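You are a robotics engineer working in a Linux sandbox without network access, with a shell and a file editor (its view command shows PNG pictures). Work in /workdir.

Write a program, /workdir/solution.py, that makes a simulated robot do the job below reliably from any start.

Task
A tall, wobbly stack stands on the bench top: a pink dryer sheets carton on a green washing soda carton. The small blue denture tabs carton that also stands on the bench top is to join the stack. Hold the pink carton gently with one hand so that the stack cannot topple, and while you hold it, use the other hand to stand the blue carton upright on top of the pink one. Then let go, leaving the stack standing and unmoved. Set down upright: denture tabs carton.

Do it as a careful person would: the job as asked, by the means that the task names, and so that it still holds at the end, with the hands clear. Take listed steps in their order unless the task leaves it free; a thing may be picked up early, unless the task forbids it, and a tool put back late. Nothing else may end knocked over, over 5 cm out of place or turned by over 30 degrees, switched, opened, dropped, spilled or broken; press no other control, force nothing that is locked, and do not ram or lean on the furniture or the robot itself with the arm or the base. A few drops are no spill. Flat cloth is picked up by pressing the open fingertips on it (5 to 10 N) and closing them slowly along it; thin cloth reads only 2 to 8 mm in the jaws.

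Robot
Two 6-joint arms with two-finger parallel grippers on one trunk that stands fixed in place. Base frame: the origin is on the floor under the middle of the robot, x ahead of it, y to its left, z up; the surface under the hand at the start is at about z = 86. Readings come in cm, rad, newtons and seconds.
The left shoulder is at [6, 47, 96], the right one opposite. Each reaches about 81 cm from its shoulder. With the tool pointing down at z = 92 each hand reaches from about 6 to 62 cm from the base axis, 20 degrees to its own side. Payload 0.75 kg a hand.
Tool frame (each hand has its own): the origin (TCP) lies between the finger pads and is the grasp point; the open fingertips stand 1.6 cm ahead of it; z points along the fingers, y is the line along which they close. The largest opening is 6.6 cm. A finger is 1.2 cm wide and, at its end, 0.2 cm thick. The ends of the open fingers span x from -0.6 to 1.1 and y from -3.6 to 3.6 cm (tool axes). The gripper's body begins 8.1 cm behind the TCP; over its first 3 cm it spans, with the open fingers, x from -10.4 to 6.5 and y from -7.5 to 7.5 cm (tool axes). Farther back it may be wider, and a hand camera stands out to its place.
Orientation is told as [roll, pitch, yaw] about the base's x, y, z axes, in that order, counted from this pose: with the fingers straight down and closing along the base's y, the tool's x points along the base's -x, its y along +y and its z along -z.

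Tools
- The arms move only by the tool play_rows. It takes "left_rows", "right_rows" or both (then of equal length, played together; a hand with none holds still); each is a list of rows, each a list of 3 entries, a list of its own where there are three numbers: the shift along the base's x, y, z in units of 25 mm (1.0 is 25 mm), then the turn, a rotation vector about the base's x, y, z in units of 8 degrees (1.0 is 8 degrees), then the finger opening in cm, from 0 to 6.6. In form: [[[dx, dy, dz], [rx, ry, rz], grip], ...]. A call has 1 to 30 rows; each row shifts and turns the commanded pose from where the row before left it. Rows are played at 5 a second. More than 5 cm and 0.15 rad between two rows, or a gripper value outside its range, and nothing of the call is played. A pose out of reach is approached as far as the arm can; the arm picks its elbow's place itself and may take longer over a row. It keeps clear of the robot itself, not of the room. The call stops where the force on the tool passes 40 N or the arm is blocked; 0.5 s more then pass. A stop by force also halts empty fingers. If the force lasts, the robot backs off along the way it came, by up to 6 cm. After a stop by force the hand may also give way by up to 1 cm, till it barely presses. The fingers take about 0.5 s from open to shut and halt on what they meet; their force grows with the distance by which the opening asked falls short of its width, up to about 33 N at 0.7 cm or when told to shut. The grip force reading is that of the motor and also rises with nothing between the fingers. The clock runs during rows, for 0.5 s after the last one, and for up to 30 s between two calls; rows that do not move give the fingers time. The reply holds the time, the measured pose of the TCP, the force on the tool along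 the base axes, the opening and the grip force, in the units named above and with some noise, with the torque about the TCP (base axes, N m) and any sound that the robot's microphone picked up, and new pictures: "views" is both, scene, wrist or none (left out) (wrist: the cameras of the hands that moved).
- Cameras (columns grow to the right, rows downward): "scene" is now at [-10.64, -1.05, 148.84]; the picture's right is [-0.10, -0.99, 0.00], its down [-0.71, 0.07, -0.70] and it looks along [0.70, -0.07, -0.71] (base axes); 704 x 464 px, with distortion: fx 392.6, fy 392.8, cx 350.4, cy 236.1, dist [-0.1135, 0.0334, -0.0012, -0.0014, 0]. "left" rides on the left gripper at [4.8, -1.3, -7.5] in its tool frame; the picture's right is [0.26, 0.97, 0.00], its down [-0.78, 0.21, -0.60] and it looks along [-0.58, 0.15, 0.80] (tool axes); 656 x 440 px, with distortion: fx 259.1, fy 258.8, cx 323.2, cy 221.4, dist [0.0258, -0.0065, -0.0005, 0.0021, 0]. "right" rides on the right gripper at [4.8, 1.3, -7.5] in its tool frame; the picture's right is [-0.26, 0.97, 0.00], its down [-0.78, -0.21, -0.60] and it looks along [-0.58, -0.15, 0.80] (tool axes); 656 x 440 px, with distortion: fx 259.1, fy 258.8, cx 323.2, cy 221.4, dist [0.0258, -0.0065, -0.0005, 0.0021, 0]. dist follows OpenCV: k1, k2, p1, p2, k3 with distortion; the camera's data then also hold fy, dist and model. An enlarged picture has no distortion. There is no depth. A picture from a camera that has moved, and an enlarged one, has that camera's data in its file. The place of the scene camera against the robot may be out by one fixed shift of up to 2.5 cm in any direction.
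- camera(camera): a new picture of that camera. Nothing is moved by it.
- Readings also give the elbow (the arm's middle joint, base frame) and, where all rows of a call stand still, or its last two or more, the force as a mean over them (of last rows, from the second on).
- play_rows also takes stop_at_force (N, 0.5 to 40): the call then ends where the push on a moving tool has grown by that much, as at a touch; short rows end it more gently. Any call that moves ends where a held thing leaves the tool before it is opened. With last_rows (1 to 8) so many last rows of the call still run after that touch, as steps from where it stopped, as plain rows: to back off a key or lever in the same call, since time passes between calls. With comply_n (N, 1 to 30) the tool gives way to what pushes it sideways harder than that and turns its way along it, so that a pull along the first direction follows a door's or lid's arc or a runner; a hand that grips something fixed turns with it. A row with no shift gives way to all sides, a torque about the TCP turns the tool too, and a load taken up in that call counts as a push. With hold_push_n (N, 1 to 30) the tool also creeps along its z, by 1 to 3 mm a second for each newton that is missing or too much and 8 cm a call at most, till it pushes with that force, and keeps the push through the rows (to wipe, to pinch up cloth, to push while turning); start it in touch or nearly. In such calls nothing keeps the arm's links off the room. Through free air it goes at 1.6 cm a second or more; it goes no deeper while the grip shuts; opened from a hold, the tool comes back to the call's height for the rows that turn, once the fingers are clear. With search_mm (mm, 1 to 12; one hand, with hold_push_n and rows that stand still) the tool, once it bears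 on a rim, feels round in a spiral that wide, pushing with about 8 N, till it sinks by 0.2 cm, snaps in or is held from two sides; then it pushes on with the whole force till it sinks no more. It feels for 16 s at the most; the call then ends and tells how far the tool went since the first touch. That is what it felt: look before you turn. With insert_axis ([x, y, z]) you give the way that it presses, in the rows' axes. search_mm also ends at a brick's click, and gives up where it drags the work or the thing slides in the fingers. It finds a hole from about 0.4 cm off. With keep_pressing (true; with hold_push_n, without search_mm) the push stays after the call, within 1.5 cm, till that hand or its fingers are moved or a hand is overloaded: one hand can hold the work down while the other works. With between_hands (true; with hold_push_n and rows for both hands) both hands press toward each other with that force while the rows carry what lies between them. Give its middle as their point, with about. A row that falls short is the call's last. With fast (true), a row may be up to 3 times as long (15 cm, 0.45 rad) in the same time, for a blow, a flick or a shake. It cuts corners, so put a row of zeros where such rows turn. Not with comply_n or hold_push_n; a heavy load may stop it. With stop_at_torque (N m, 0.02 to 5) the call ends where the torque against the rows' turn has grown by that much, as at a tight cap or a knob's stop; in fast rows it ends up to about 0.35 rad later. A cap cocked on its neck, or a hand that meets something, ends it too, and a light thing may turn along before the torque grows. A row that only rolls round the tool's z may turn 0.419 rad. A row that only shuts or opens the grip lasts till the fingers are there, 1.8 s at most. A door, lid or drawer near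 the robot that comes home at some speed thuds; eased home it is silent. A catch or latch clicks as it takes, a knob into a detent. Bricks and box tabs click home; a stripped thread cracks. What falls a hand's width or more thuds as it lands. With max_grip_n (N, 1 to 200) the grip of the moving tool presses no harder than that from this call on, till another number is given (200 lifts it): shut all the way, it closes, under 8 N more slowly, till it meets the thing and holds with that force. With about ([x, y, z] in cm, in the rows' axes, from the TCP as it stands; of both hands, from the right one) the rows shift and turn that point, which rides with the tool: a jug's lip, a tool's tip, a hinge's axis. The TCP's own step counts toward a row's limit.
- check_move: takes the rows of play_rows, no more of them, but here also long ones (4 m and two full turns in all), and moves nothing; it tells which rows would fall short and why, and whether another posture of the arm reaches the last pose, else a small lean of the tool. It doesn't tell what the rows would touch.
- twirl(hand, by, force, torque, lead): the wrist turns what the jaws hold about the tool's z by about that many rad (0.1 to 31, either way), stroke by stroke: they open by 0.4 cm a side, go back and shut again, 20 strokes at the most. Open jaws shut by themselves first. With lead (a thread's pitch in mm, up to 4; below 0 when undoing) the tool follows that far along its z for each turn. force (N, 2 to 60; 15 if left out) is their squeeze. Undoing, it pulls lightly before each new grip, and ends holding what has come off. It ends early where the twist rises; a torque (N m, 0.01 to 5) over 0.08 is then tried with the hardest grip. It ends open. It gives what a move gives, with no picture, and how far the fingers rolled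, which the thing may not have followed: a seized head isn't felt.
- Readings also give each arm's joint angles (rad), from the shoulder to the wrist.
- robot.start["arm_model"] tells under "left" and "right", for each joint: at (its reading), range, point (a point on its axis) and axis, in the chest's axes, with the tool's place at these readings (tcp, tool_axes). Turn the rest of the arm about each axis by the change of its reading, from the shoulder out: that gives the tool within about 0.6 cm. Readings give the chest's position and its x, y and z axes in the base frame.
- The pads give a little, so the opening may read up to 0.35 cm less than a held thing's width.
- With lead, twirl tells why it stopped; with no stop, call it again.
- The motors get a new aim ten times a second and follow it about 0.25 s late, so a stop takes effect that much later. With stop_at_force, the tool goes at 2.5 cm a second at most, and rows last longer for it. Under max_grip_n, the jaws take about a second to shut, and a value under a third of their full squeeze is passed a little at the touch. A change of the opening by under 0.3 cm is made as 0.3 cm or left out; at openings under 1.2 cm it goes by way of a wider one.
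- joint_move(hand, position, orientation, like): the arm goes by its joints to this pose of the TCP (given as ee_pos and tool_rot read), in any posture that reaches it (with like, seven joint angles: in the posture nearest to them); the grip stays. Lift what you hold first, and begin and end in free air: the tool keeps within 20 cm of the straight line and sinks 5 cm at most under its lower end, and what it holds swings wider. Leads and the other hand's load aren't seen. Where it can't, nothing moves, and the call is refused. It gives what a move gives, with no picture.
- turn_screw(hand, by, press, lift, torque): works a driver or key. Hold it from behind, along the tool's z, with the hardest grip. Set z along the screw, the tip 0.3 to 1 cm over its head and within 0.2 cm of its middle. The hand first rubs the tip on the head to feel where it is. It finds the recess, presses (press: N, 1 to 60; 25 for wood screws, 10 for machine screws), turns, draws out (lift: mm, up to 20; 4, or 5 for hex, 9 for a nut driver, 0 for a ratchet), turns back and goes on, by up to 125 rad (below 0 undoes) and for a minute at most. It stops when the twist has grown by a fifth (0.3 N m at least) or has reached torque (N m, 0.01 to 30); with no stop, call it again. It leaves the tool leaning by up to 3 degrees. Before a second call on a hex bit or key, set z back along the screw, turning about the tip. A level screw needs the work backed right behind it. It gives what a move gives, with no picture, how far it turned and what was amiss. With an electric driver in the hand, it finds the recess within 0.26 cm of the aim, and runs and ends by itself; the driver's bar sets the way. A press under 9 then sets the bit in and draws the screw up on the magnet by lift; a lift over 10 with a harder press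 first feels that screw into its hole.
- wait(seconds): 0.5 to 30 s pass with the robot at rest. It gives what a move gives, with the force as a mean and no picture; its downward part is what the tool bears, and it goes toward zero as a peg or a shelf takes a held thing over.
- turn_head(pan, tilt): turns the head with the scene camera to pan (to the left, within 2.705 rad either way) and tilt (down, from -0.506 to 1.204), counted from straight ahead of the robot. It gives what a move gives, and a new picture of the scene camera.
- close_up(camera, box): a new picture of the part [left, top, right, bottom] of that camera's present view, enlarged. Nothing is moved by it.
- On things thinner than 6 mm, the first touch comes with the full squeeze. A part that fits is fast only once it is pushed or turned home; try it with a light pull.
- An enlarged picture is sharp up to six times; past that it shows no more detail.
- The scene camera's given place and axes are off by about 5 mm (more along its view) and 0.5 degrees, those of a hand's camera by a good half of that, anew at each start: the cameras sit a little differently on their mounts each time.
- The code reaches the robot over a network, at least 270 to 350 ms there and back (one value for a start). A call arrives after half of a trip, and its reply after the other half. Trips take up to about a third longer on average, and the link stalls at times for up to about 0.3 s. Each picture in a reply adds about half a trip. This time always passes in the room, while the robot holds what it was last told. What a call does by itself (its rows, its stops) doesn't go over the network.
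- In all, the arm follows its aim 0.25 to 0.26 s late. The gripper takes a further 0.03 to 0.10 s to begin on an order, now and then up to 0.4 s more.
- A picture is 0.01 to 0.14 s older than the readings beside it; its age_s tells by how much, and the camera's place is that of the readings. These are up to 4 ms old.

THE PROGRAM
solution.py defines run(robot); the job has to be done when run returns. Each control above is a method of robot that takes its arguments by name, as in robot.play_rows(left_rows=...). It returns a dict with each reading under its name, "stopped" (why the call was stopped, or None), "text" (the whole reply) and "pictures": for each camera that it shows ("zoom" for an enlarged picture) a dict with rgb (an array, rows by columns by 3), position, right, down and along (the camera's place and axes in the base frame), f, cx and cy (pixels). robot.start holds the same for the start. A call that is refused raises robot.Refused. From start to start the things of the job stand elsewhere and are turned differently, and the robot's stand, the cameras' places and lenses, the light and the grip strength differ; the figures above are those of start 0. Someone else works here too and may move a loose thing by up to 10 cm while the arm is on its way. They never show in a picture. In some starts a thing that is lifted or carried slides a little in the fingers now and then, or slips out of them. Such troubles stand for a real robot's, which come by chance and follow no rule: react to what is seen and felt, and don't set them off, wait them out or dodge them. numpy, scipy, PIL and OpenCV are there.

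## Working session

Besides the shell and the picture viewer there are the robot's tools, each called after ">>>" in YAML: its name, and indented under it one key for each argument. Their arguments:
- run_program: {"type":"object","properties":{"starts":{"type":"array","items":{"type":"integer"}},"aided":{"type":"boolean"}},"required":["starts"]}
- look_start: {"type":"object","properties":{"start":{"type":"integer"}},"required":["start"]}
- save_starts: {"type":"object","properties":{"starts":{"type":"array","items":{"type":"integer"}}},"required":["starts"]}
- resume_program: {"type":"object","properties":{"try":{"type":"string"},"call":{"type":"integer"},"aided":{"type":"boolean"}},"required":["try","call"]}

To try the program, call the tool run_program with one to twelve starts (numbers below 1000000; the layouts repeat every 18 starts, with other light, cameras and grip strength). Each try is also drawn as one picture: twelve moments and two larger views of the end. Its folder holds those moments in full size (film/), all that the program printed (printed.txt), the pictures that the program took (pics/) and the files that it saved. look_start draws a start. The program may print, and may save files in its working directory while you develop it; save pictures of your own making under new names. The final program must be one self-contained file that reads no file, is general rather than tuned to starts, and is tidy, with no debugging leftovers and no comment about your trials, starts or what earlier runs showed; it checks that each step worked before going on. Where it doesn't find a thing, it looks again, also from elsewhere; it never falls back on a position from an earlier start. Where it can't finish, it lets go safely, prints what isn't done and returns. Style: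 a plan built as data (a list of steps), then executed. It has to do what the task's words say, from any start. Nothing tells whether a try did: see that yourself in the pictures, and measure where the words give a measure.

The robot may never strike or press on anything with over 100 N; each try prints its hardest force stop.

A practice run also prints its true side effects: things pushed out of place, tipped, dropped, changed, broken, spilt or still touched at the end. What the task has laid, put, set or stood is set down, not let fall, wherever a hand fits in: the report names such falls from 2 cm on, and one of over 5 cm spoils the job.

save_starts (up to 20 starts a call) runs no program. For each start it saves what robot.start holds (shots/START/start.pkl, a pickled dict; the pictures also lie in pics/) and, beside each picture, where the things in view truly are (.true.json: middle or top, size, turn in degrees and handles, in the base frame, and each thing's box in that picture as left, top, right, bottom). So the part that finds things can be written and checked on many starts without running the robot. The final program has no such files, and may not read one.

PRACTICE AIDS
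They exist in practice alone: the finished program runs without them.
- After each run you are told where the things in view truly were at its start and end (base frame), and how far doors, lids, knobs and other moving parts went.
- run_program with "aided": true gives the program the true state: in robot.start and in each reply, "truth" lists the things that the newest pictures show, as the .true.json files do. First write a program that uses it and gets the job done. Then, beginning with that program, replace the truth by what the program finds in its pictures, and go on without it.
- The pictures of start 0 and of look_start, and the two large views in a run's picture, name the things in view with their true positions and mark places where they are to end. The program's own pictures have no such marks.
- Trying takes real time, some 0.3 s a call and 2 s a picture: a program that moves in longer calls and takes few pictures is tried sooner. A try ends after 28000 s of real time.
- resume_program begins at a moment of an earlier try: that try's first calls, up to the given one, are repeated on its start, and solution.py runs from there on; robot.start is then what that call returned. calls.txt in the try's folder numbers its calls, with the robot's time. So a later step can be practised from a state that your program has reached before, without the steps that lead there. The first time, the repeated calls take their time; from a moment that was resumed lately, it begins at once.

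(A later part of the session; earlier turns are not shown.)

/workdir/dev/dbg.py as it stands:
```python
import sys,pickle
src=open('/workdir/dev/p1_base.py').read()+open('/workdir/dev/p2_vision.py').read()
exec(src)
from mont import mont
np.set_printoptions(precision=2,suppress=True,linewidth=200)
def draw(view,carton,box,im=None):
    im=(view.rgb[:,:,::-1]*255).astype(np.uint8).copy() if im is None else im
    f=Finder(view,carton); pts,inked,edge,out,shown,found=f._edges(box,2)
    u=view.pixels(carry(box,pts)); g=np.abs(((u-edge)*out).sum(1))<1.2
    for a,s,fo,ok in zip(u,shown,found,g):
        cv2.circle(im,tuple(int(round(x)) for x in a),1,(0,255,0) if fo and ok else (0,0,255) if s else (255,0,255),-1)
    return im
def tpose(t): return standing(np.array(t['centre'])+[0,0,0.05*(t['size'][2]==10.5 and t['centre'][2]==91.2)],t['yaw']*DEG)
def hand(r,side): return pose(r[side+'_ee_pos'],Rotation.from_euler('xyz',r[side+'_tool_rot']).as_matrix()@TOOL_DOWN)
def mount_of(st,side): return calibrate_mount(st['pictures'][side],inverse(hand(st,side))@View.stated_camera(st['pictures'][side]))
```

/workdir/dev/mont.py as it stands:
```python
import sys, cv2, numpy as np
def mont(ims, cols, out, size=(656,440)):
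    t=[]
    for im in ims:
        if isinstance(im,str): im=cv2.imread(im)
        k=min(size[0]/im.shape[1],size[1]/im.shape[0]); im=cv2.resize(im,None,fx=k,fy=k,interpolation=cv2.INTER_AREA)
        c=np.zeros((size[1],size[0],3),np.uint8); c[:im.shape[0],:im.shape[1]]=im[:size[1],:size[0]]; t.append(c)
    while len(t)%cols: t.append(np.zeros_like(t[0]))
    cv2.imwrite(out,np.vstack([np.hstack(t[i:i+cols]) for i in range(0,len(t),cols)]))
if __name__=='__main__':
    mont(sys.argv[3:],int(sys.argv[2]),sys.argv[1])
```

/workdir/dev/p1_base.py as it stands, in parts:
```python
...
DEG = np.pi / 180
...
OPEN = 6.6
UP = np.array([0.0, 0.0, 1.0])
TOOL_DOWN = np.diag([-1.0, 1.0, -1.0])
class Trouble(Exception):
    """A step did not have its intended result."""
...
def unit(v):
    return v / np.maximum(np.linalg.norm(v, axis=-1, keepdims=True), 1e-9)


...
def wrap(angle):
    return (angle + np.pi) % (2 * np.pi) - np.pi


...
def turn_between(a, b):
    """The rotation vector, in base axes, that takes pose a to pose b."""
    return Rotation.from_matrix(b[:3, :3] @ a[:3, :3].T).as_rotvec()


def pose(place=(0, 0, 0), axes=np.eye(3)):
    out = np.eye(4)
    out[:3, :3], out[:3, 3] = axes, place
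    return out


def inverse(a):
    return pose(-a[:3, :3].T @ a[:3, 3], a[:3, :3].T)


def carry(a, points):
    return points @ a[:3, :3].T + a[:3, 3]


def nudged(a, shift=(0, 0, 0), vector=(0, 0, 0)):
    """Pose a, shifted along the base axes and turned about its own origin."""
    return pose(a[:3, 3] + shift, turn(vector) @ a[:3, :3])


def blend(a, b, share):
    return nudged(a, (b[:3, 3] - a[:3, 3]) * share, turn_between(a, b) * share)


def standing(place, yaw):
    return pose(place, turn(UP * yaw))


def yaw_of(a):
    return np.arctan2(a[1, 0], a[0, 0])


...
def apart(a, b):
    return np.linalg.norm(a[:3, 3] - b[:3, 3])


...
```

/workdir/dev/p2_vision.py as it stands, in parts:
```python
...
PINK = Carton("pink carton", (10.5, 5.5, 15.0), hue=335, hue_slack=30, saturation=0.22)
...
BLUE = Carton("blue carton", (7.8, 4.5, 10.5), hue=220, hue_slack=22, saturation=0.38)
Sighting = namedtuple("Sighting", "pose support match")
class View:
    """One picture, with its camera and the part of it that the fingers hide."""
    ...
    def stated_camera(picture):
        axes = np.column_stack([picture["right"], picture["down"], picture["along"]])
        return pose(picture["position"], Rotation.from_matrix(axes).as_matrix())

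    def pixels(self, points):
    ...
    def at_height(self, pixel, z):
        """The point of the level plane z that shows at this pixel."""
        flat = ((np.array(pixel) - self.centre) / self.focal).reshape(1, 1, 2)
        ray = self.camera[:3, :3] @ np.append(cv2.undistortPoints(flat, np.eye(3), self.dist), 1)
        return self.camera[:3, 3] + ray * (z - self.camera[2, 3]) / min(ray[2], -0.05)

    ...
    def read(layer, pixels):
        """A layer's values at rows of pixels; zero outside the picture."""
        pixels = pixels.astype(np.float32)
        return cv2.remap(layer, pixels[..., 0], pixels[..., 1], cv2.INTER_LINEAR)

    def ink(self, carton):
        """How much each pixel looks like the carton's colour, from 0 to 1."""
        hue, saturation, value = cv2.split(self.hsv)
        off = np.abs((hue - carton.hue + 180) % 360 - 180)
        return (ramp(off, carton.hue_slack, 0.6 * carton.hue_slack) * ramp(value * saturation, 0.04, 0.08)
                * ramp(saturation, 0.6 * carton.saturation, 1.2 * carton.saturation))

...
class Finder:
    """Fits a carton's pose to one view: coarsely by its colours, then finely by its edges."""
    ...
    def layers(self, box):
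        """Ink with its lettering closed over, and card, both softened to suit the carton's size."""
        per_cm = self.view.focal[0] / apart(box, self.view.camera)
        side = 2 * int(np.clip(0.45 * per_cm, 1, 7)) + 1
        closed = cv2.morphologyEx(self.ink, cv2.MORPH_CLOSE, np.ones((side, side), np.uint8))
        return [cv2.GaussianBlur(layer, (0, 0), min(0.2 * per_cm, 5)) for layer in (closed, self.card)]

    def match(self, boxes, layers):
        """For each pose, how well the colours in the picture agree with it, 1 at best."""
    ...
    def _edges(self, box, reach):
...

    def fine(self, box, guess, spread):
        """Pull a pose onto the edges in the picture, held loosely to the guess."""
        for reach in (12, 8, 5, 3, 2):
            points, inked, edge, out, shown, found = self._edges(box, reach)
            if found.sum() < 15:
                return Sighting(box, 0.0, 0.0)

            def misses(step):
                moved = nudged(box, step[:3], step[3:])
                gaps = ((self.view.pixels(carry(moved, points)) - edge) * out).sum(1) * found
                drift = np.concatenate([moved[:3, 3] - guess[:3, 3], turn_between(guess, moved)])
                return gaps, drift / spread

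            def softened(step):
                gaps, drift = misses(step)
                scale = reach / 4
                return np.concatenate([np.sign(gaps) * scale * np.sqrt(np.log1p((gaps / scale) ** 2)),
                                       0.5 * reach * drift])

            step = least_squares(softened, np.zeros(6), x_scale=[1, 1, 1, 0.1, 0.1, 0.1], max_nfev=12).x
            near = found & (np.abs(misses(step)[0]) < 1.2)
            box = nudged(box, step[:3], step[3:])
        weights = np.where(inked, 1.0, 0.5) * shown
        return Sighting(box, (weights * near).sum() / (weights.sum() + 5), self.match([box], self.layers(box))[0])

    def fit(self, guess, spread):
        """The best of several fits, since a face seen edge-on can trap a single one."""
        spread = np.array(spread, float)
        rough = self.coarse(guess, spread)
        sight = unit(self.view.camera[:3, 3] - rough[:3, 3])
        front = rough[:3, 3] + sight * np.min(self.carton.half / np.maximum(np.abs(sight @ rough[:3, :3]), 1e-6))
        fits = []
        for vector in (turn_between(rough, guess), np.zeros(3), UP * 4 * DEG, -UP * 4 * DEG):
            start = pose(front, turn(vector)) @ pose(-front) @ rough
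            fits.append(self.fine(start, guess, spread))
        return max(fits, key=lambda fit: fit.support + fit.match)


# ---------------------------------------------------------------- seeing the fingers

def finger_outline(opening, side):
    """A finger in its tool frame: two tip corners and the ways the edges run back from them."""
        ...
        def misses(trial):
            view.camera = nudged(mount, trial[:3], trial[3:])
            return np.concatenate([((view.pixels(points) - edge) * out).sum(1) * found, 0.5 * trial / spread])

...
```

View /workdir/runs/003_start0/film/11_63s.png

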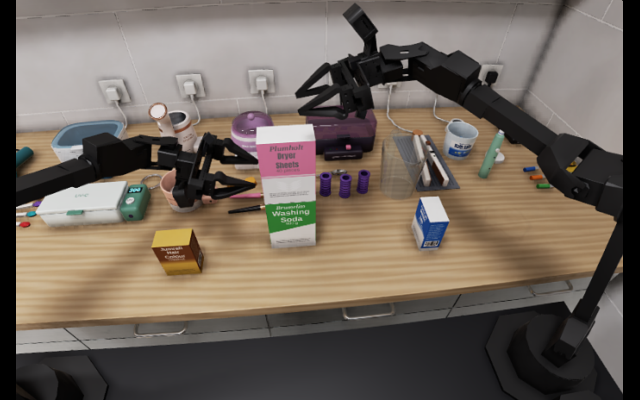

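```bash
cd /workdir/dev; cat > p3_arm.py <<'EOF'


# ---------------------------------------------------------------- moving an arm

class Chain:
    """An arm's kinematics: a turning shoulder, an elbow and a three-joint wrist."""

    JOINTS = [0, 1, 3, 4, 5, 6]

    def __init__(self, start, side):
        model = start["arm_model"][side]
        points = np.array(model["point"])
        self.chest = pose(start["chest position"], np.array(start["chest axes"]).T)
        self.shoulder, upper, lower = points[1], points[3] - points[1], points[5] - points[3]
        self.upper, self.lower = np.linalg.norm(upper), np.linalg.norm(lower)
        self.tool = np.linalg.norm(model["tcp"] - points[5])
        self.crook = np.arcsin(np.cross(UP, unit(upper)) @ model["axis"][1]) - model["at"][1]
        self.sense = np.sign(model["axis"][0][2])
        self.low, self.high = np.array(model["range"])[self.JOINTS].T

    def _forearm(self, swing, pitch):
        return Rotation.from_euler("ZY", np.stack([self.sense * swing, pitch], -1))

    def links(self, postures):
        """Elbows, wrists and tool poses for rows of joint angles."""
        q = np.atleast_2d(postures)
        forearm = self._forearm(q[:, 0], q[:, 1] + q[:, 2])
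        elbow = self.shoulder + self._forearm(q[:, 0], q[:, 1] + self.crook).apply(UP * self.upper)
        wrist = elbow + forearm.apply(UP * self.lower)
        tools = np.tile(np.eye(4), (len(q), 1, 1))
        tools[:, :3, :3] = (forearm * Rotation.from_euler("ZYZ", q[:, 3:] * (self.sense, 1, self.sense))).as_matrix()
        tools[:, :3, 3] = wrist + tools[:, :3, 2] * self.tool
        return carry(self.chest, elbow), carry(self.chest, wrist), self.chest @ tools

    def solve(self, tool, bend):
        """The joint angles for a tool pose, with the wrist bent one way (1) or the other (-1); None if too far."""
        tool = inverse(self.chest) @ tool
        reach = tool[:3, 3] - tool[:3, 2] * self.tool - self.shoulder
        span = np.linalg.norm(reach)
        if not 8 < span < self.upper + self.lower - 0.1:
            return None
        lean = np.arccos(reach[2] / span)
        upper = lean - np.arccos((span ** 2 + self.upper ** 2 - self.lower ** 2) / (2 * span * self.upper))
        lower = lean + np.arccos((span ** 2 + self.lower ** 2 - self.upper ** 2) / (2 * span * self.lower))
        swing = self.sense * np.arctan2(reach[1], reach[0])
        wrist = self._forearm(swing, lower).as_matrix().T @ tool[:3, :3]
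        return np.array([swing, upper - self.crook, lower - upper + self.crook,
                         self.sense * np.arctan2(bend * wrist[1, 2], bend * wrist[0, 2]),
                         bend * np.arccos(np.clip(wrist[2, 2], -1, 1)),
                         self.sense * np.arctan2(bend * wrist[2, 1], -bend * wrist[2, 0])])

    def slack(self, postures):
        """The least angle by which these postures stay inside the joints' ranges."""
        return min(np.min(postures - self.low), np.min(self.high - postures))


def between(a, b, count):
    """Evenly spaced values after a, up to and including b."""
    return a + np.multiply.outer(np.arange(1, count + 1) / count, b - a)


class Arm:
    """Drives one arm to poses of the world as the head camera sees it.

    Each joint trails its command by a sag and by a dead band of friction; both are learnt from
    the readings and added to the command. The hand also lies a little off where it is read; the
    cameras tell by how much, and `offset` and `twist` keep that.
    """

    SAG = np.array([0, -13, -7, -4, 0, 0]) / 1000
    BAND = np.array([3, 17, 7.5, 3.5, 5, 3]) / 1000
    JITTER = 0.0025

    def __init__(self, robot, side):
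        self.robot, self.side, self.chain = robot, side, Chain(robot.start, side)
        self.offset, self.twist = np.zeros(3), np.zeros(3)
        self.lag = np.column_stack([self.SAG, self.BAND])
        self.doubt = np.tile(np.diag([0.005, 0.002]) ** 2, (6, 1, 1))
        self.heading = np.zeros(6)
        self.opening = OPEN
        self.note(robot.start)
        self.command, self.home = self.read, self.posture
        self.mount = inverse(self.read) @ View.stated_camera(robot.start["pictures"][side])

    def note(self, reply):
        side = self.side
        self.read = pose(reply[side + "_ee_pos"],
                         Rotation.from_euler("xyz", reply[side + "_tool_rot"]).as_matrix() @ TOOL_DOWN)
        self.posture = np.array(reply[side + "_joint angles"])[Chain.JOINTS]
        self.width = reply[side + "_grip_width"]

    @property
    def hand(self):
        return nudged(self.read, self.offset, self.twist)

    @property
    def bend(self):
        return 1 if self.posture[4] > 0 else -1

    def is_at(self, hand):
        """Take note of where the hand has been seen to be."""
        self.offset, self.twist = hand[:3, 3] - self.read[:3, 3], turn_between(self.read, hand)

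    def solve(self, hand, bend=None):
        return self.chain.solve(nudged(hand, -self.offset, -self.twist), bend or self.bend)

    def _play(self, commands, **options):
        """Command these tool poses, one row each."""
        rows = []
        for command in commands:
            shift, vector = command[:3, 3] - self.command[:3, 3], turn_between(self.command, command)
            count = int(max(np.linalg.norm(shift) / 4.5, np.linalg.norm(vector) / 0.14)) + 1
            rows += [[(shift / count / 2.5).tolist(), (vector / count / (8 * DEG)).tolist(), self.opening]] * count
            self.command = command
        while rows:
            extra = options if len(rows) <= 30 else {}
            reply = self.robot.play_rows(**{self.side + "_rows": rows[:30]}, **extra)
            rows = rows[30:]
            self.note(reply)
            if reply["stopped"]:
                self.command = self.read
                self.doubt[:, 0, 0] += 0.02 ** 2
                raise Trouble(f"the {self.side} arm was stopped: {reply['stopped']}")
        return reply

    def follow(self, postures, learn=True, **options):
        """Lead the joints through these postures, then ease the command so that they stay put."""
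        headings, pivot = [], self.posture
        for posture in postures:
            moved = np.abs(posture - pivot) > 0.002
            self.heading = np.where(moved, np.sign(posture - pivot), self.heading)
            pivot = np.where(moved, posture, pivot)
            headings.append(self.heading)
        travel = np.abs(postures[-1] - self.posture)
        sag, band = self.lag.T
        aims = list(postures + sag + band * headings)
        aims += [aims[-1]] * 2 + [postures[-1] + sag] * learn
        reply = self._play(self.chain.links(aims)[2], **options)
        if learn:
            self._learn(postures[-1] - self.posture, travel)
            self.heading = np.zeros(6)
        return reply

    def _learn(self, misses, travel):
        """One step of a Kalman filter on each joint's sag and dead band."""
        for joint in np.flatnonzero((self.heading != 0) & (np.abs(misses) < 0.05)):
            doubt, slope = self.doubt[joint], np.array([1, self.heading[joint]])
            doubt[0, 0] += min(0.0007 + 0.006 * travel.max(), 0.006) ** 2
            gain = doubt @ slope / (slope @ doubt @ slope + self.JITTER ** 2)
            self.lag[joint] += gain * misses[joint]
            doubt -= np.outer(gain, slope @ doubt)

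    def glide(self, goal, pace=1.0, **options):
        """Move the hand on a straight line, by about pace cm a row."""
        start = self.hand
        count = int(max(apart(start, goal), 25 * np.linalg.norm(turn_between(start, goal))) / pace) + 2
        postures = [self.solve(blend(start, goal, share)) for share in between(0.0, 1.0, count)]
        if any(posture is None for posture in postures) or self.chain.slack(np.array(postures)) < 0.01:
            raise Trouble(f"the {self.side} arm cannot reach there")
        return self.follow(np.array(postures), **options)

    def swing(self, route, pace=3.0, **options):
        """Move from posture to posture along a route, starting and ending gently."""
        dense = np.vstack([self.posture] + [between(a, b, 30) for a, b in zip([self.posture] + route, route)])
        places = self.chain.links(dense)[2][:, :3, 3]
        steps = np.maximum(np.linalg.norm(np.diff(places, axis=0), axis=1), 25 * np.abs(np.diff(dense, axis=0)).max(1))
        lengths = np.concatenate([[0], np.cumsum(steps)])
        shares = between(0.0, 1.0, int(1.25 * lengths[-1] / pace) + 3)
        shares -= 0.5 * np.sin(2 * np.pi * shares) / (2 * np.pi)
        postures = np.column_stack([np.interp(shares * lengths[-1], lengths, angles) for angles in dense.T])
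        reply = self.follow(postures, **options)
        if np.abs(self.posture - route[-1]).max() > 0.2:
            raise Trouble(f"the {self.side} arm did not come into its posture")
        return reply

    def rest(self):
        """Command the posture that the arm has, so that it neither pushes nor creeps."""
        self.heading = np.zeros(6)
        return self._play(self.chain.links([self.posture + self.lag[:, 0]] * 2)[2])

    def grip(self, opening, force):
        self.opening = float(opening)
        return self._play([self.command] * 8, max_grip_n=force)
EOF
cat > t11.py <<'EOF'
from dbg import *
exec(open('p3_arm.py').read())
for f in ('004_start1','004_start4'):
    LOG=pickle.load(open(f'../runs/{f}/log.pkl','rb')); st=LOG[0][2]
    for side in ('left','right'):
        c=Chain(st,side); E=[]
        for it in LOG[1:]:
            r=it[2]; q=np.array(r[side+'_joint angles'])[Chain.JOINTS]; H=hand(r,side)
            el,w,T=c.links(q); E.append(np.r_[T[0,:3,3]-H[:3,3],turn_between(T[0],H)/DEG,(c.solve(H,1)-q)*1000, el[0]-r[side+'_elbow']])
            assert np.allclose(c.links(c.solve(H,-1))[2][0],H,atol=1e-6)
        print(f,side,np.abs(E).max(0),c.upper,c.lower,c.tool,c.crook)
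import glob
for s in range(18):
    st=pickle.load(open(f'../shots/{s}/start.pkl','rb')); print(s,st['chest position'],st['head pan, tilt'],st['left_ee_pos'],st['right_ee_pos'],np.round(st['pictures']['scene']['position'],1))
EOF
python3 t11.py
```

```text
004_start1 left [0.08 0.07 0.09 0.16 0.2  0.17 1.67 2.42 2.3  3.26 2.66 2.24 0.07 0.07 0.07] 30.5894916597187 30.003703104783582 19.970746105241034 0.1959322266904318
004_start1 right [0.05 0.05 0.07 0.11 0.15 0.19 1.65 1.9  2.65 2.05 3.16 1.89 0.1  0.06 0.07] 30.588097358286277 30.000549994958426 19.97037055239587 0.19590595043641795
004_start4 left [0.06 0.05 0.09 0.16 0.19 0.17 1.35 2.25 2.2  2.36 3.01 3.63 0.08 0.07 0.07] 30.582390357851363 30.003753098570854 19.970681009920522 0.19592839434215198
004_start4 right [0.08 0.06 0.06 0.14 0.16 0.16 1.66 2.07 2.14 2.37 2.61 2.48 0.06 0.05 0.06] 30.5894916597187 29.99741988905046 19.980312810364104 0.1961022266904318
0 [0.02, -0.0, 95.99] [-0.105, 0.791] [30.05, 46.99, 115.83] [30.06, -46.99, 115.84] [-10.6  -1.  148.8]
1 [-0.0, 0.01, 96.01] [0.119, 0.529] [30.03, 47.01, 115.78] [30.07, -47.01, 115.82] [ -9.3   1.4 151.7]
2 [0.0, -0.01, 95.98] [0.239, 0.572] [30.03, 46.97, 115.78] [30.03, -46.99, 115.86] [ -9.7   2.7 151.2]
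3 [0.02, -0.01, 95.99] [0.086, 0.686] [30.05, 46.98, 115.77] [30.04, -47.01, 115.81] [-10.    0.9 149.9]
4 [0.0, -0.01, 95.99] [-0.005, 0.855] [30.01, 46.99, 115.8] [30.07, -47.01, 115.86] [-11.   -0.  148.2]
5 [0.01, -0.02, 96.01] [-0.305, 0.887] [30.04, 47.03, 115.8] [30.05, -47.04, 115.82] [-11.7  -2.8 147.9]
6 [-0.01, 0.02, 96.02] [-0.169, 0.838] [30.0, 47.05, 115.81] [30.07, -46.99, 115.85] [-11.   -1.6 148.4]
7 [-0.01, -0.01, 96.0] [0.049, 0.7] [30.05, 47.03, 115.77] [30.04, -47.05, 115.87] [-10.    0.5 149.8]
8 [-0.01, -0.02, 96.01] [-0.068, 0.777] [30.04, 47.03, 115.79] [30.06, -46.96, 115.85] [-10.5  -0.7 149. ]
9 [-0.01, -0.01, 96.0] [0.23, 0.757] [30.07, 47.02, 115.77] [30.07, -46.99, 115.81] [-10.6   2.4 149.2]
10 [-0.0, 0.02, 95.99] [-0.12, 0.721] [30.03, 47.0, 115.8] [30.1, -47.0, 115.81] [-10.2  -1.3 149.6]
11 [-0.01, -0.01, 96.0] [-0.29, 0.883] [30.03, 47.01, 115.83] [30.07, -47.0, 115.85] [-11.6  -2.7 147.9]
12 [-0.01, -0.0, 96.0] [-0.096, 0.813] [30.05, 46.96, 115.75] [30.02, -47.01, 115.86] [-10.8  -1.  148.6]
13 [0.01, -0.01, 95.99] [-0.143, 0.607] [30.06, 47.02, 115.81] [30.04, -46.98, 115.86] [ -9.6  -1.6 150.8]
14 [0.01, 0.01, 96.0] [-0.297, 0.656] [30.06, 47.03, 115.8] [30.06, -46.99, 115.82] [-10.2  -3.2 150.3]
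15 [0.02, 0.02, 95.99] [-0.262, 0.803] [30.02, 46.98, 115.79] [30.04, -47.0, 115.8] [-11.   -2.6 148.7]
16 [0.0, -0.01, 95.99] [-0.286, 0.667] [30.04, 47.04, 115.82] [30.05, -46.99, 115.81] [-10.3  -3.1 150.1]
17 [0.02, 0.01, 95.99] [-0.159, 0.857] [30.08, 47.02, 115.78] [30.05, -46.95, 115.83] [-11.2  -1.5 148.2]
```

```bash
cd /workdir/dev; ls; python3 - <<'EOF'
s=open('p2_vision.py').read()
a=s.index('    def fine(self, box, guess, spread):'); b=s.index('    def fit(self, guess, spread):')
s=s[:a]+'''    def fine(self, box, guess, spread):
        """Pull a pose onto the edges in the picture, held loosely to the guess."""
        probes = 1e-4 * np.eye(6)
        for reach in (12, 8, 5, 3, 2):
            points, inked, edge, out, shown, found = self._edges(box, reach)
            if found.sum() < 15:
                return Sighting(box, 0.0, 0.0)

            def gaps_at(trial):
                return ((self.view.pixels(carry(trial, points)) - edge) * out).sum(1)

            hold = np.square(0.5 * reach / spread)
            for _ in range(8):
                gaps = gaps_at(box)
                slopes = np.array([gaps_at(nudged(box, probe[:3], probe[3:])) - gaps for probe in probes]) / 1e-4
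                weighted = slopes * found / (1 + (4 * gaps / reach) ** 2)
                drift = np.concatenate([box[:3, 3] - guess[:3, 3], turn_between(guess, box)])
                step = -np.linalg.solve(weighted @ slopes.T + np.diag(hold), weighted @ gaps + hold * drift)
                box = nudged(box, step[:3], step[3:])
        near = found & (np.abs(gaps_at(box)) < 1.2)
        weights = np.where(inked, 1.0, 0.5) * shown
        return Sighting(box, (weights * near).sum() / (weights.sum() + 5), self.match([box], self.layers(box))[0])

'''+s[b:]
a=s.index('\n\n# ---------------------------------------------------------------- seeing the fingers')
s=s[:a]+'''
    def best_stance(self, place, stances, reach):
        """Of these ways to stand, each at any yaw and a little way round a place, the likeliest pose."""
        shifts = np.linspace(-reach, reach, 5)
        boxes = [standing(place + (x, y, 0), yaw) @ stance for stance in stances
                 for x in shifts for y in shifts for yaw in np.arange(12) * np.pi / 12]
        scores = self.match(boxes, self.layers(boxes[0]))
        return Sighting(boxes[scores.argmax()], 0.0, scores.max())

    def candidates(self, foot):
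        """Rough poses, the likeliest first, at each patch of the carton's colour within the arms' reach."""
        patches = cv2.morphologyEx(self.ink, cv2.MORPH_CLOSE, np.ones((5, 5), np.uint8)) > 0.5
        _, _, stats, middles = cv2.connectedComponentsWithStats(patches.astype(np.uint8))
        height, found = self.carton.half[2], []
        for area, middle in zip(stats[1:, cv2.CC_STAT_AREA], middles[1:]):
            place = self.view.at_height(middle, foot + 1.3 * height)
            if area > 120 and 10 < place[0] < 70 and abs(place[1]) < 60:
                place[:2] += unit(place[:2] - self.view.camera[:2, 3]) * self.carton.half[1]
                found.append(self.best_stance(place - UP * 0.3 * height, [np.eye(4)], 2.0))
        return [seen.pose for seen in sorted(found, key=lambda seen: -seen.match) if seen.match > 0.3]
'''+s[a:]
open('p2_vision.py','w').write(s)
s=open('p3_arm.py').read()
s=s.replace('''        self.posture = np.array(reply[side + "_joint angles"])[Chain.JOINTS]
''','''        self.posture = np.array(reply[side + "_joint angles"])[Chain.JOINTS]
        finer = self.chain.solve(self.read, self.bend)
        if finer is not None and np.abs(finer - self.posture).max() < 0.01:
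            self.posture = finer
''')
open('p3_arm.py','w').write(s)
EOF
cat > t12.py <<'EOF'
from dbg import *
import json,time
for s in range(18):
    st=pickle.load(open(f'../shots/{s}/start.pkl','rb'))
    T={t['name']:t for t in json.load(open(f'../shots/{s}/pics/000_scene.true.json'))['things']}
    v=View(st['pictures']['scene']); out=[]
    for c,foot,n in ((PINK,101,'dryer sheets box'),(BLUE,86,'denture tabs box')):
        t=time.time(); F=Finder(v,c); C=F.candidates(foot); P=tpose(T[n])
        out.append(f"{len(C)} {[round(float(F.match([b],F.layers(b))[0]),2) for b in C]} {C[0][:3,3]-P[:3,3]} {wrap(2*(yaw_of(C[0])-yaw_of(P)))/2/DEG:.0f} t{time.time()-t:.1f}" if C else 'NONE')
    print(s,' | '.join(out))
EOF
python3 t12.py; cat t4.py
```

```text
dbg.py
ex1.py
ex2.py
ex3.py
fing.py
fing2.py
kin.py
mont.py
p1_base.py
p2_vision.py
p3_arm.py
t1.py
t10.py
t11.py
t2.py
t3.py
t4.py
t5.py
t6.py
t7.py
t8.py
t9.py
0 2 [0.5, 0.44] [15.64  8.5   0.  ] -90 t0.2 | 3 [0.6, 0.52, 0.34] [0.91 0.03 0.  ] 2 t0.1
1 2 [0.55, 0.48] [  8.45 -12.25   0.  ] 0 t0.1 | 2 [0.54, 0.45] [-3.24 -1.5   0.  ] -24 t0.1
2 2 [0.95, 0.41] [-0.85 -0.61  0.  ] 0 t0.1 | 2 [0.71, 0.59] [-0.66  0.34  0.  ] 2 t0.1
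3 2 [0.56, 0.54] [ 0.53 -1.85  0.  ] 0 t0.2 | 2 [0.6, 0.54] [-0.37 -0.87  0.  ] -2 t0.1
4 2 [0.89, 0.51] [-3.1  -1.44  0.  ] 0 t0.2 | 2 [0.58, 0.57] [-1.57  0.05  0.  ] 13 t0.1
5 1 [0.91] [-0.2   0.92  0.  ] 0 t0.1 | 3 [0.78, 0.68, 0.36] [34.62 82.03  0.  ] -30 t0.1
6 3 [0.91, 0.58, 0.45] [-1.86 -0.93  0.  ] 0 t0.2 | 2 [0.63, 0.52] [-1.81 -0.44  0.  ] 13 t0.1
7 1 [0.38] [ 4.69 -2.8   0.  ] -90 t0.1 | 2 [0.58, 0.46] [-0.13 -0.55  0.  ] -5 t0.1
8 2 [0.91, 0.51] [-2.3   0.92  0.  ] 0 t0.1 | 2 [0.64, 0.34] [-1.3   1.62  0.  ] 4 t0.1
9 2 [0.96, 0.4] [-0.89 -1.62  0.  ] 0 t0.2 | 3 [0.58, 0.54, 0.35] [-0.85 -1.21  0.  ] 0 t0.1
10 3 [0.92, 0.57, 0.42] [-2.65 -0.06  0.  ] 0 t0.2 | 2 [0.7, 0.48] [-2.14  0.59  0.  ] -14 t0.1
11 3 [0.92, 0.54, 0.48] [-0.91  0.26  0.  ] 0 t0.2 | 1 [0.77] [-0.76  0.96  0.  ] 9 t0.0
12 3 [0.93, 0.57, 0.44] [-1.66 -0.22  0.  ] 0 t0.2 | 3 [0.73, 0.5, 0.34] [-1.27  0.47  0.  ] -6 t0.1
13 3 [0.94, 0.6, 0.49] [-1.12  0.5   0.  ] 0 t0.2 | 2 [0.74, 0.44] [-1.57  0.77  0.  ] -6 t0.1
14 3 [0.92, 0.57, 0.54] [-1.87 -1.58  0.  ] 0 t0.2 | 2 [0.64, 0.56] [-1.55 -1.01  0.  ] -14 t0.1
15 2 [0.39, 0.37] [12.35  8.12  0.  ] -90 t0.1 | 2 [0.59, 0.55] [-1.    1.45  0.  ] 23 t0.1
16 3 [0.93, 0.45, 0.35] [-3.3 -0.3  0. ] 0 t0.2 | 2 [0.78, 0.59] [-2.87  0.33  0.  ] 1 t0.1
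17 2 [0.81, 0.45] [-1.06  0.16  0.  ] 0 t0.2 | 3 [0.64, 0.61, 0.35] [-1.7   0.38  0.  ] -6 t0.1
from dbg import *
import time
ims=[]; faces={}
rng=np.random.default_rng(1)
for s in (1,2,4,5,9,14,15,17):
    d=pickle.load(open(f'../runs/005_start{s}/log.pkl','rb'))
    for n,c in (('denture tabs box',BLUE),('dryer sheets box',PINK)):
        v=View(d[n]['pictures']['zoom']); T=tpose(d['truth'][n]); t=time.time()
        S=Finder(v,c).fit(nudged(T,(0,0,0),(0,0,rng.normal()*0.1)),(2,2,2,0.015,0.015,0.2))
        print(s,c.name,S.pose[:3,3]-T[:3,3],turn_between(T,S.pose)/DEG,round(S.support,2),round(S.match,2),round(time.time()-t,2))
        if s in (1,9,17): ims.append(draw(v,c,S.pose))
        if s in (2,9,4):
            for ax in (0,1):
                sg=np.sign(carry(inverse(S.pose),v.camera[:3,3])[ax]); o=1-ax
                a,b=np.meshgrid(np.linspace(-1.1,1.1,220),np.linspace(1.1,-1.1,440)); P=np.zeros(a.shape+(3,)); P[...,ax]=sg; P[...,o]=a; P[...,2]=b
                F=v.read(v.rgb,v.pixels(carry(S.pose,P*c.half))); 
                if (s,ax,c) in ((2,1,BLUE),(9,0,BLUE),(4,0,BLUE),(2,1,PINK)):
                    col=v.read(v.ink(c),v.pixels(carry(S.pose,P*c.half)))[:,25:32].mean(1); k=np.where(col>0.5)[0]; print('   ink from',((b[k[0],0]+1)/2).round(3),'to',((b[k[-1],0]+1)/2).round(3))
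mont(ims,2,'../v/a.png')
```

```bash
cd /workdir/dev; cat > t13.py <<'EOF'
from dbg import *
import json,time
ims=[]
for s in (0,1,3,7,15,5):
    st=pickle.load(open(f'../shots/{s}/start.pkl','rb'))
    T={t['name']:t for t in json.load(open(f'../shots/{s}/pics/000_scene.true.json'))['things']}
    v=View(st['pictures']['scene']); b=T['dryer sheets box']['box']; cx,cy=(b[0]+b[2])//2,(b[1]+b[3])//2
    sl=np.s_[max(cy-70,0):max(cy-70,0)+140,cx-100:cx+100]
    im=(v.rgb[:,:,::-1]*255).astype(np.uint8)[sl]; k=(np.dstack([v.ink(PINK)]*3)*255).astype(np.uint8)[sl]
    ims.append(cv2.resize(np.vstack([im,k]),None,fx=1.6,fy=1.6))
mont(ims,3,'../v/a.png')
EOF
python3 t13.py
```

```text
(no output)
```

View /workdir/v/a.png

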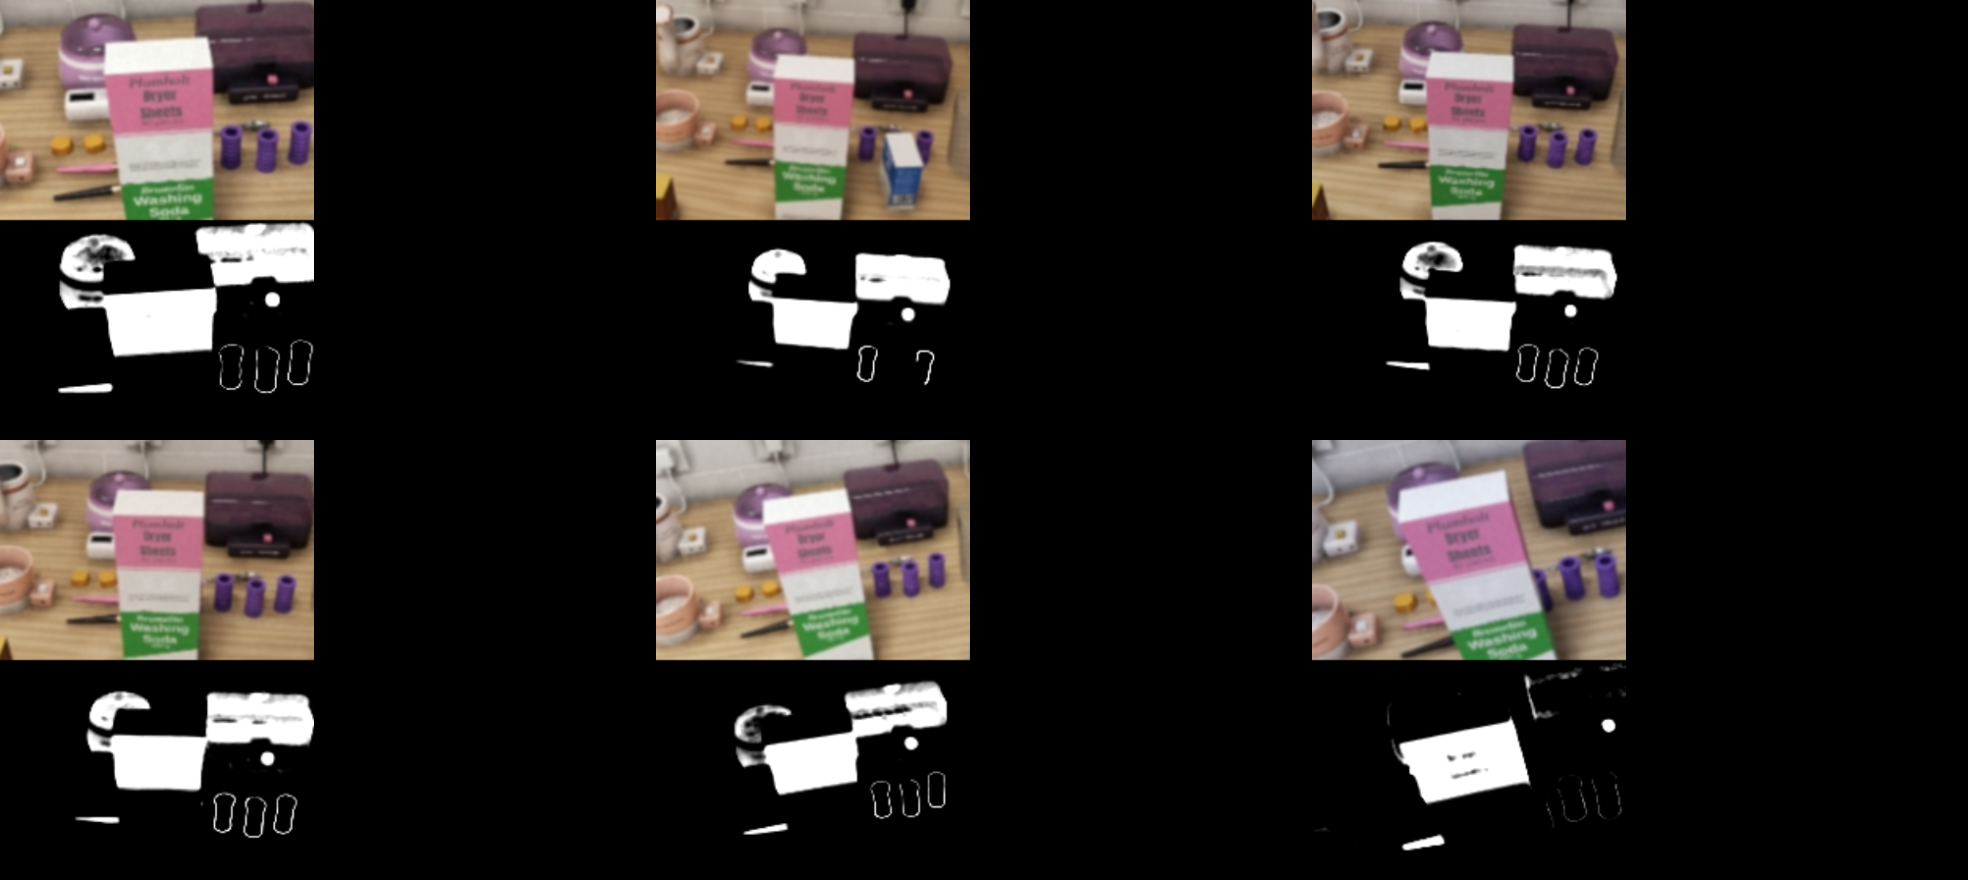

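```bash
cd /workdir/dev; python3 - <<'EOF'
s=open('p2_vision.py').read()
a=s.index('    def candidates(self, foot):'); b=s.index('\n\n# ---------------------------------------------------------------- seeing the fingers')
s=s[:a]+'''    def candidates(self, foot):
        """Poses fitted at each patch of the carton's colour within the arms' reach, the likeliest first."""
        patches = cv2.GaussianBlur(self.ink, (0, 0), 10)
        height, rough = self.carton.half[2], []
        for _ in range(10):
            _, peak, _, pixel = cv2.minMaxLoc(patches)
            cv2.circle(patches, pixel, 30, 0, -1)
            place = self.view.at_height(pixel, foot + 1.3 * height)
            if peak > 0.2 and 10 < place[0] < 70 and abs(place[1]) < 60:
                place[:2] += unit(place[:2] - self.view.camera[:2, 3]) * self.carton.half[1]
                rough.append(self.best_stance(place - UP * 0.3 * height, [np.eye(4)], 2.0))
        rough = sorted(rough, key=lambda seen: -seen.match)[:4]
        fits = [self.fit(seen.pose, (1.5, 1.5, 1.5, DEG, DEG, 15 * DEG)) for seen in rough if seen.match > 0.3]
        return sorted(fits, key=lambda seen: -seen.support - seen.match)
'''+s[b:]
open('p2_vision.py','w').write(s)
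EOF
cat > t12.py <<'EOF'
from dbg import *
import json,time
for s in range(18):
    st=pickle.load(open(f'../shots/{s}/start.pkl','rb'))
    T={t['name']:t for t in json.load(open(f'../shots/{s}/pics/000_scene.true.json'))['things']}
    v=View(st['pictures']['scene']); out=[]
    for c,foot,n in ((PINK,101,'dryer sheets box'),(BLUE,86,'denture tabs box')):
        t=time.time(); F=Finder(v,c); C=F.candidates(foot); P=tpose(T[n])
        out.append(f"{' '.join(f'{b.support:.2f}/{b.match:.2f}' for b in C[:3])} {(C[0].pose[:3,3]-P[:3,3]).round(1)} {wrap(2*(yaw_of(C[0].pose)-yaw_of(P)))/2/DEG:.0f} t{time.time()-t:.1f}" if C else 'NONE')
    print(s,' | '.join(out))
EOF
python3 t12.py; python3 t4.py | grep -v 'ink from'
```

```text
0 0.93/0.93 0.93/0.93 0.93/0.93 [ 0.7 -0.4 -1.5] 0 t1.6 | 0.75/0.70 0.29/0.49 [ 0.9 -0.4 -1.8] -0 t0.4
1 0.93/0.93 0.24/0.48 0.18/0.46 [-1.2 -1.2 -1.9] -0 t1.3 | 0.60/0.59 0.23/0.39 [-1.1 -1.2 -1.9] -1 t0.4
2 0.94/0.95 0.34/0.54 0.29/0.56 [ 0.2 -0.5 -0.8] -0 t1.2 | 0.68/0.79 0.28/0.57 [ 0.8 -0.6 -1.2] -1 t0.4
3 0.90/0.95 0.90/0.95 0.34/0.48 [ 0.6 -1.6 -2.5] -0 t1.3 | 0.75/0.71 0.22/0.51 [ 0.7 -1.6 -2.7] -0 t0.4
4 0.93/0.95 0.93/0.95 0.37/0.50 [-0.7 -0.9 -2. ] 1 t1.3 | 0.64/0.64 0.27/0.52 [-0.2 -0.8 -2.2] 1 t0.4
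5 0.94/0.93 0.67/0.93 0.65/0.94 [ 0.5  1.2 -0.6] -0 t1.2 | 0.80/0.74 0.48/0.76 [ 1.   1.1 -1. ] 0 t0.4
6 0.93/0.93 0.19/0.58 0.20/0.53 [-0.5 -0.6 -1.2] -0 t1.2 | 0.75/0.68 0.41/0.49 [-0.3 -0.4 -1.4] -0 t0.4
7 0.91/0.89 0.34/0.51 0.26/0.48 [-0.4 -0.4 -0.7] 1 t1.3 | 0.67/0.65 0.25/0.42 [ 0.1 -0.4 -0.9] -0 t0.4
8 0.67/0.94 0.65/0.94 0.65/0.94 [-0.6  1.5 -1.4] 1 t1.5 | 0.74/0.75 0.72/0.76 0.34/0.39 [ 0.3  1.6 -2.1] 0 t0.6
9 0.94/0.95 0.93/0.95 0.30/0.56 [ 0.1 -1.6 -0.8] 0 t1.3 | 0.85/0.75 0.30/0.50 [ 0.2 -1.7 -0.6] 1 t0.4
10 0.68/0.95 0.68/0.95 0.32/0.52 [-0.7  0.5 -1.6] 0 t1.4 | 0.59/0.84 0.38/0.43 [-0.2  0.3 -2.2] 0 t0.4
11 0.69/0.93 0.68/0.93 0.27/0.53 [-0.3  0.5 -0.6] 0 t1.5 | 0.66/0.78 [ 0.4  0.6 -1.3] -0 t0.2
12 0.68/0.96 0.68/0.96 0.27/0.56 [ 0.4  0.2 -1.7] 1 t1.6 | 0.75/0.79 0.32/0.42 0.25/0.48 [ 0.6  0.1 -1.9] -0 t0.7
13 0.93/0.96 0.93/0.96 0.36/0.59 [-0.5  0.8 -0.7] -1 t1.5 | 0.63/0.81 0.21/0.38 [ 0.2  0.6 -1.6] -1 t0.4
14 0.70/0.94 0.69/0.94 0.36/0.51 [-0.4 -1.2 -1.1] 1 t1.5 | 0.69/0.69 0.69/0.69 0.40/0.51 [ 0.3 -1.1 -1.7] -1 t0.8
15 0.93/0.90 0.30/0.55 0.35/0.47 [-0.6  0.4 -1.5] 0 t1.5 | 0.72/0.62 0.24/0.50 [-0.5  0.5 -1.5] 1 t0.4
16 0.65/0.94 0.23/0.47 0.21/0.46 [-2.2 -0.  -0.9] 1 t1.4 | 0.59/0.87 0.25/0.59 0.25/0.59 [-1.5 -0.  -1.4] 1 t0.6
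17 0.94/0.93 0.94/0.93 0.94/0.93 [-0.1 -0.  -1.6] -0 t1.5 | 0.76/0.76 0.75/0.76 0.27/0.63 [ 0.2  0.  -1.9] 1 t0.9
1 blue carton [-0.88 -1.37 -2.43] [-0.06 -0.25 -0.42] 0.92 0.77 0.21
1 pink carton [-1.2  -1.32 -2.07] [-0.22  0.25 -0.5 ] 0.88 0.9 0.28
2 blue carton [ 0.78 -0.67 -1.14] [-0.07 -0.79  0.  ] 0.77 0.88 0.19
2 pink carton [ 0.22 -0.65 -0.72] [ 0.34 -0.34  0.33] 0.69 0.96 0.27
4 blue carton [-0.01 -1.08 -2.66] [-0.23  0.05  0.63] 0.94 0.8 0.21
4 pink carton [-0.4  -0.96 -2.38] [-0.18  0.5   0.38] 0.91 0.95 0.27
5 blue carton [ 0.81  1.02 -1.1 ] [-0.13 -0.3   0.14] 0.94 0.82 0.19
5 pink carton [ 0.31  1.16 -0.71] [0.03 0.06 0.66] 0.78 0.93 0.28
9 blue carton [ 0.11 -1.63 -1.27] [-0.72 -0.26  0.31] 0.81 0.77 0.21
9 pink carton [-0.21 -1.45 -1.09] [-0.61 -0.02  0.06] 0.89 0.96 0.28
14 blue carton [ 0.28 -1.28 -1.78] [-0.17 -0.14 -0.33] 0.75 0.82 0.2
14 pink carton [-0.04 -1.25 -1.43] [-0.16  0.29 -0.12] 0.89 0.93 0.3
15 blue carton [-0.17  0.31 -2.03] [-0.13 -0.25  0.69] 0.95 0.8 0.21
15 pink carton [-0.37  0.42 -1.77] [ 0.08  0.3  -0.07] 0.88 0.92 0.3
17 blue carton [ 0.18 -0.03 -2.08] [ 0.45 -0.19  0.81] 0.87 0.86 0.2
17 pink carton [-0.33 -0.08 -1.55] [ 0.67 -0.    0.88] 0.69 0.95 0.28
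```

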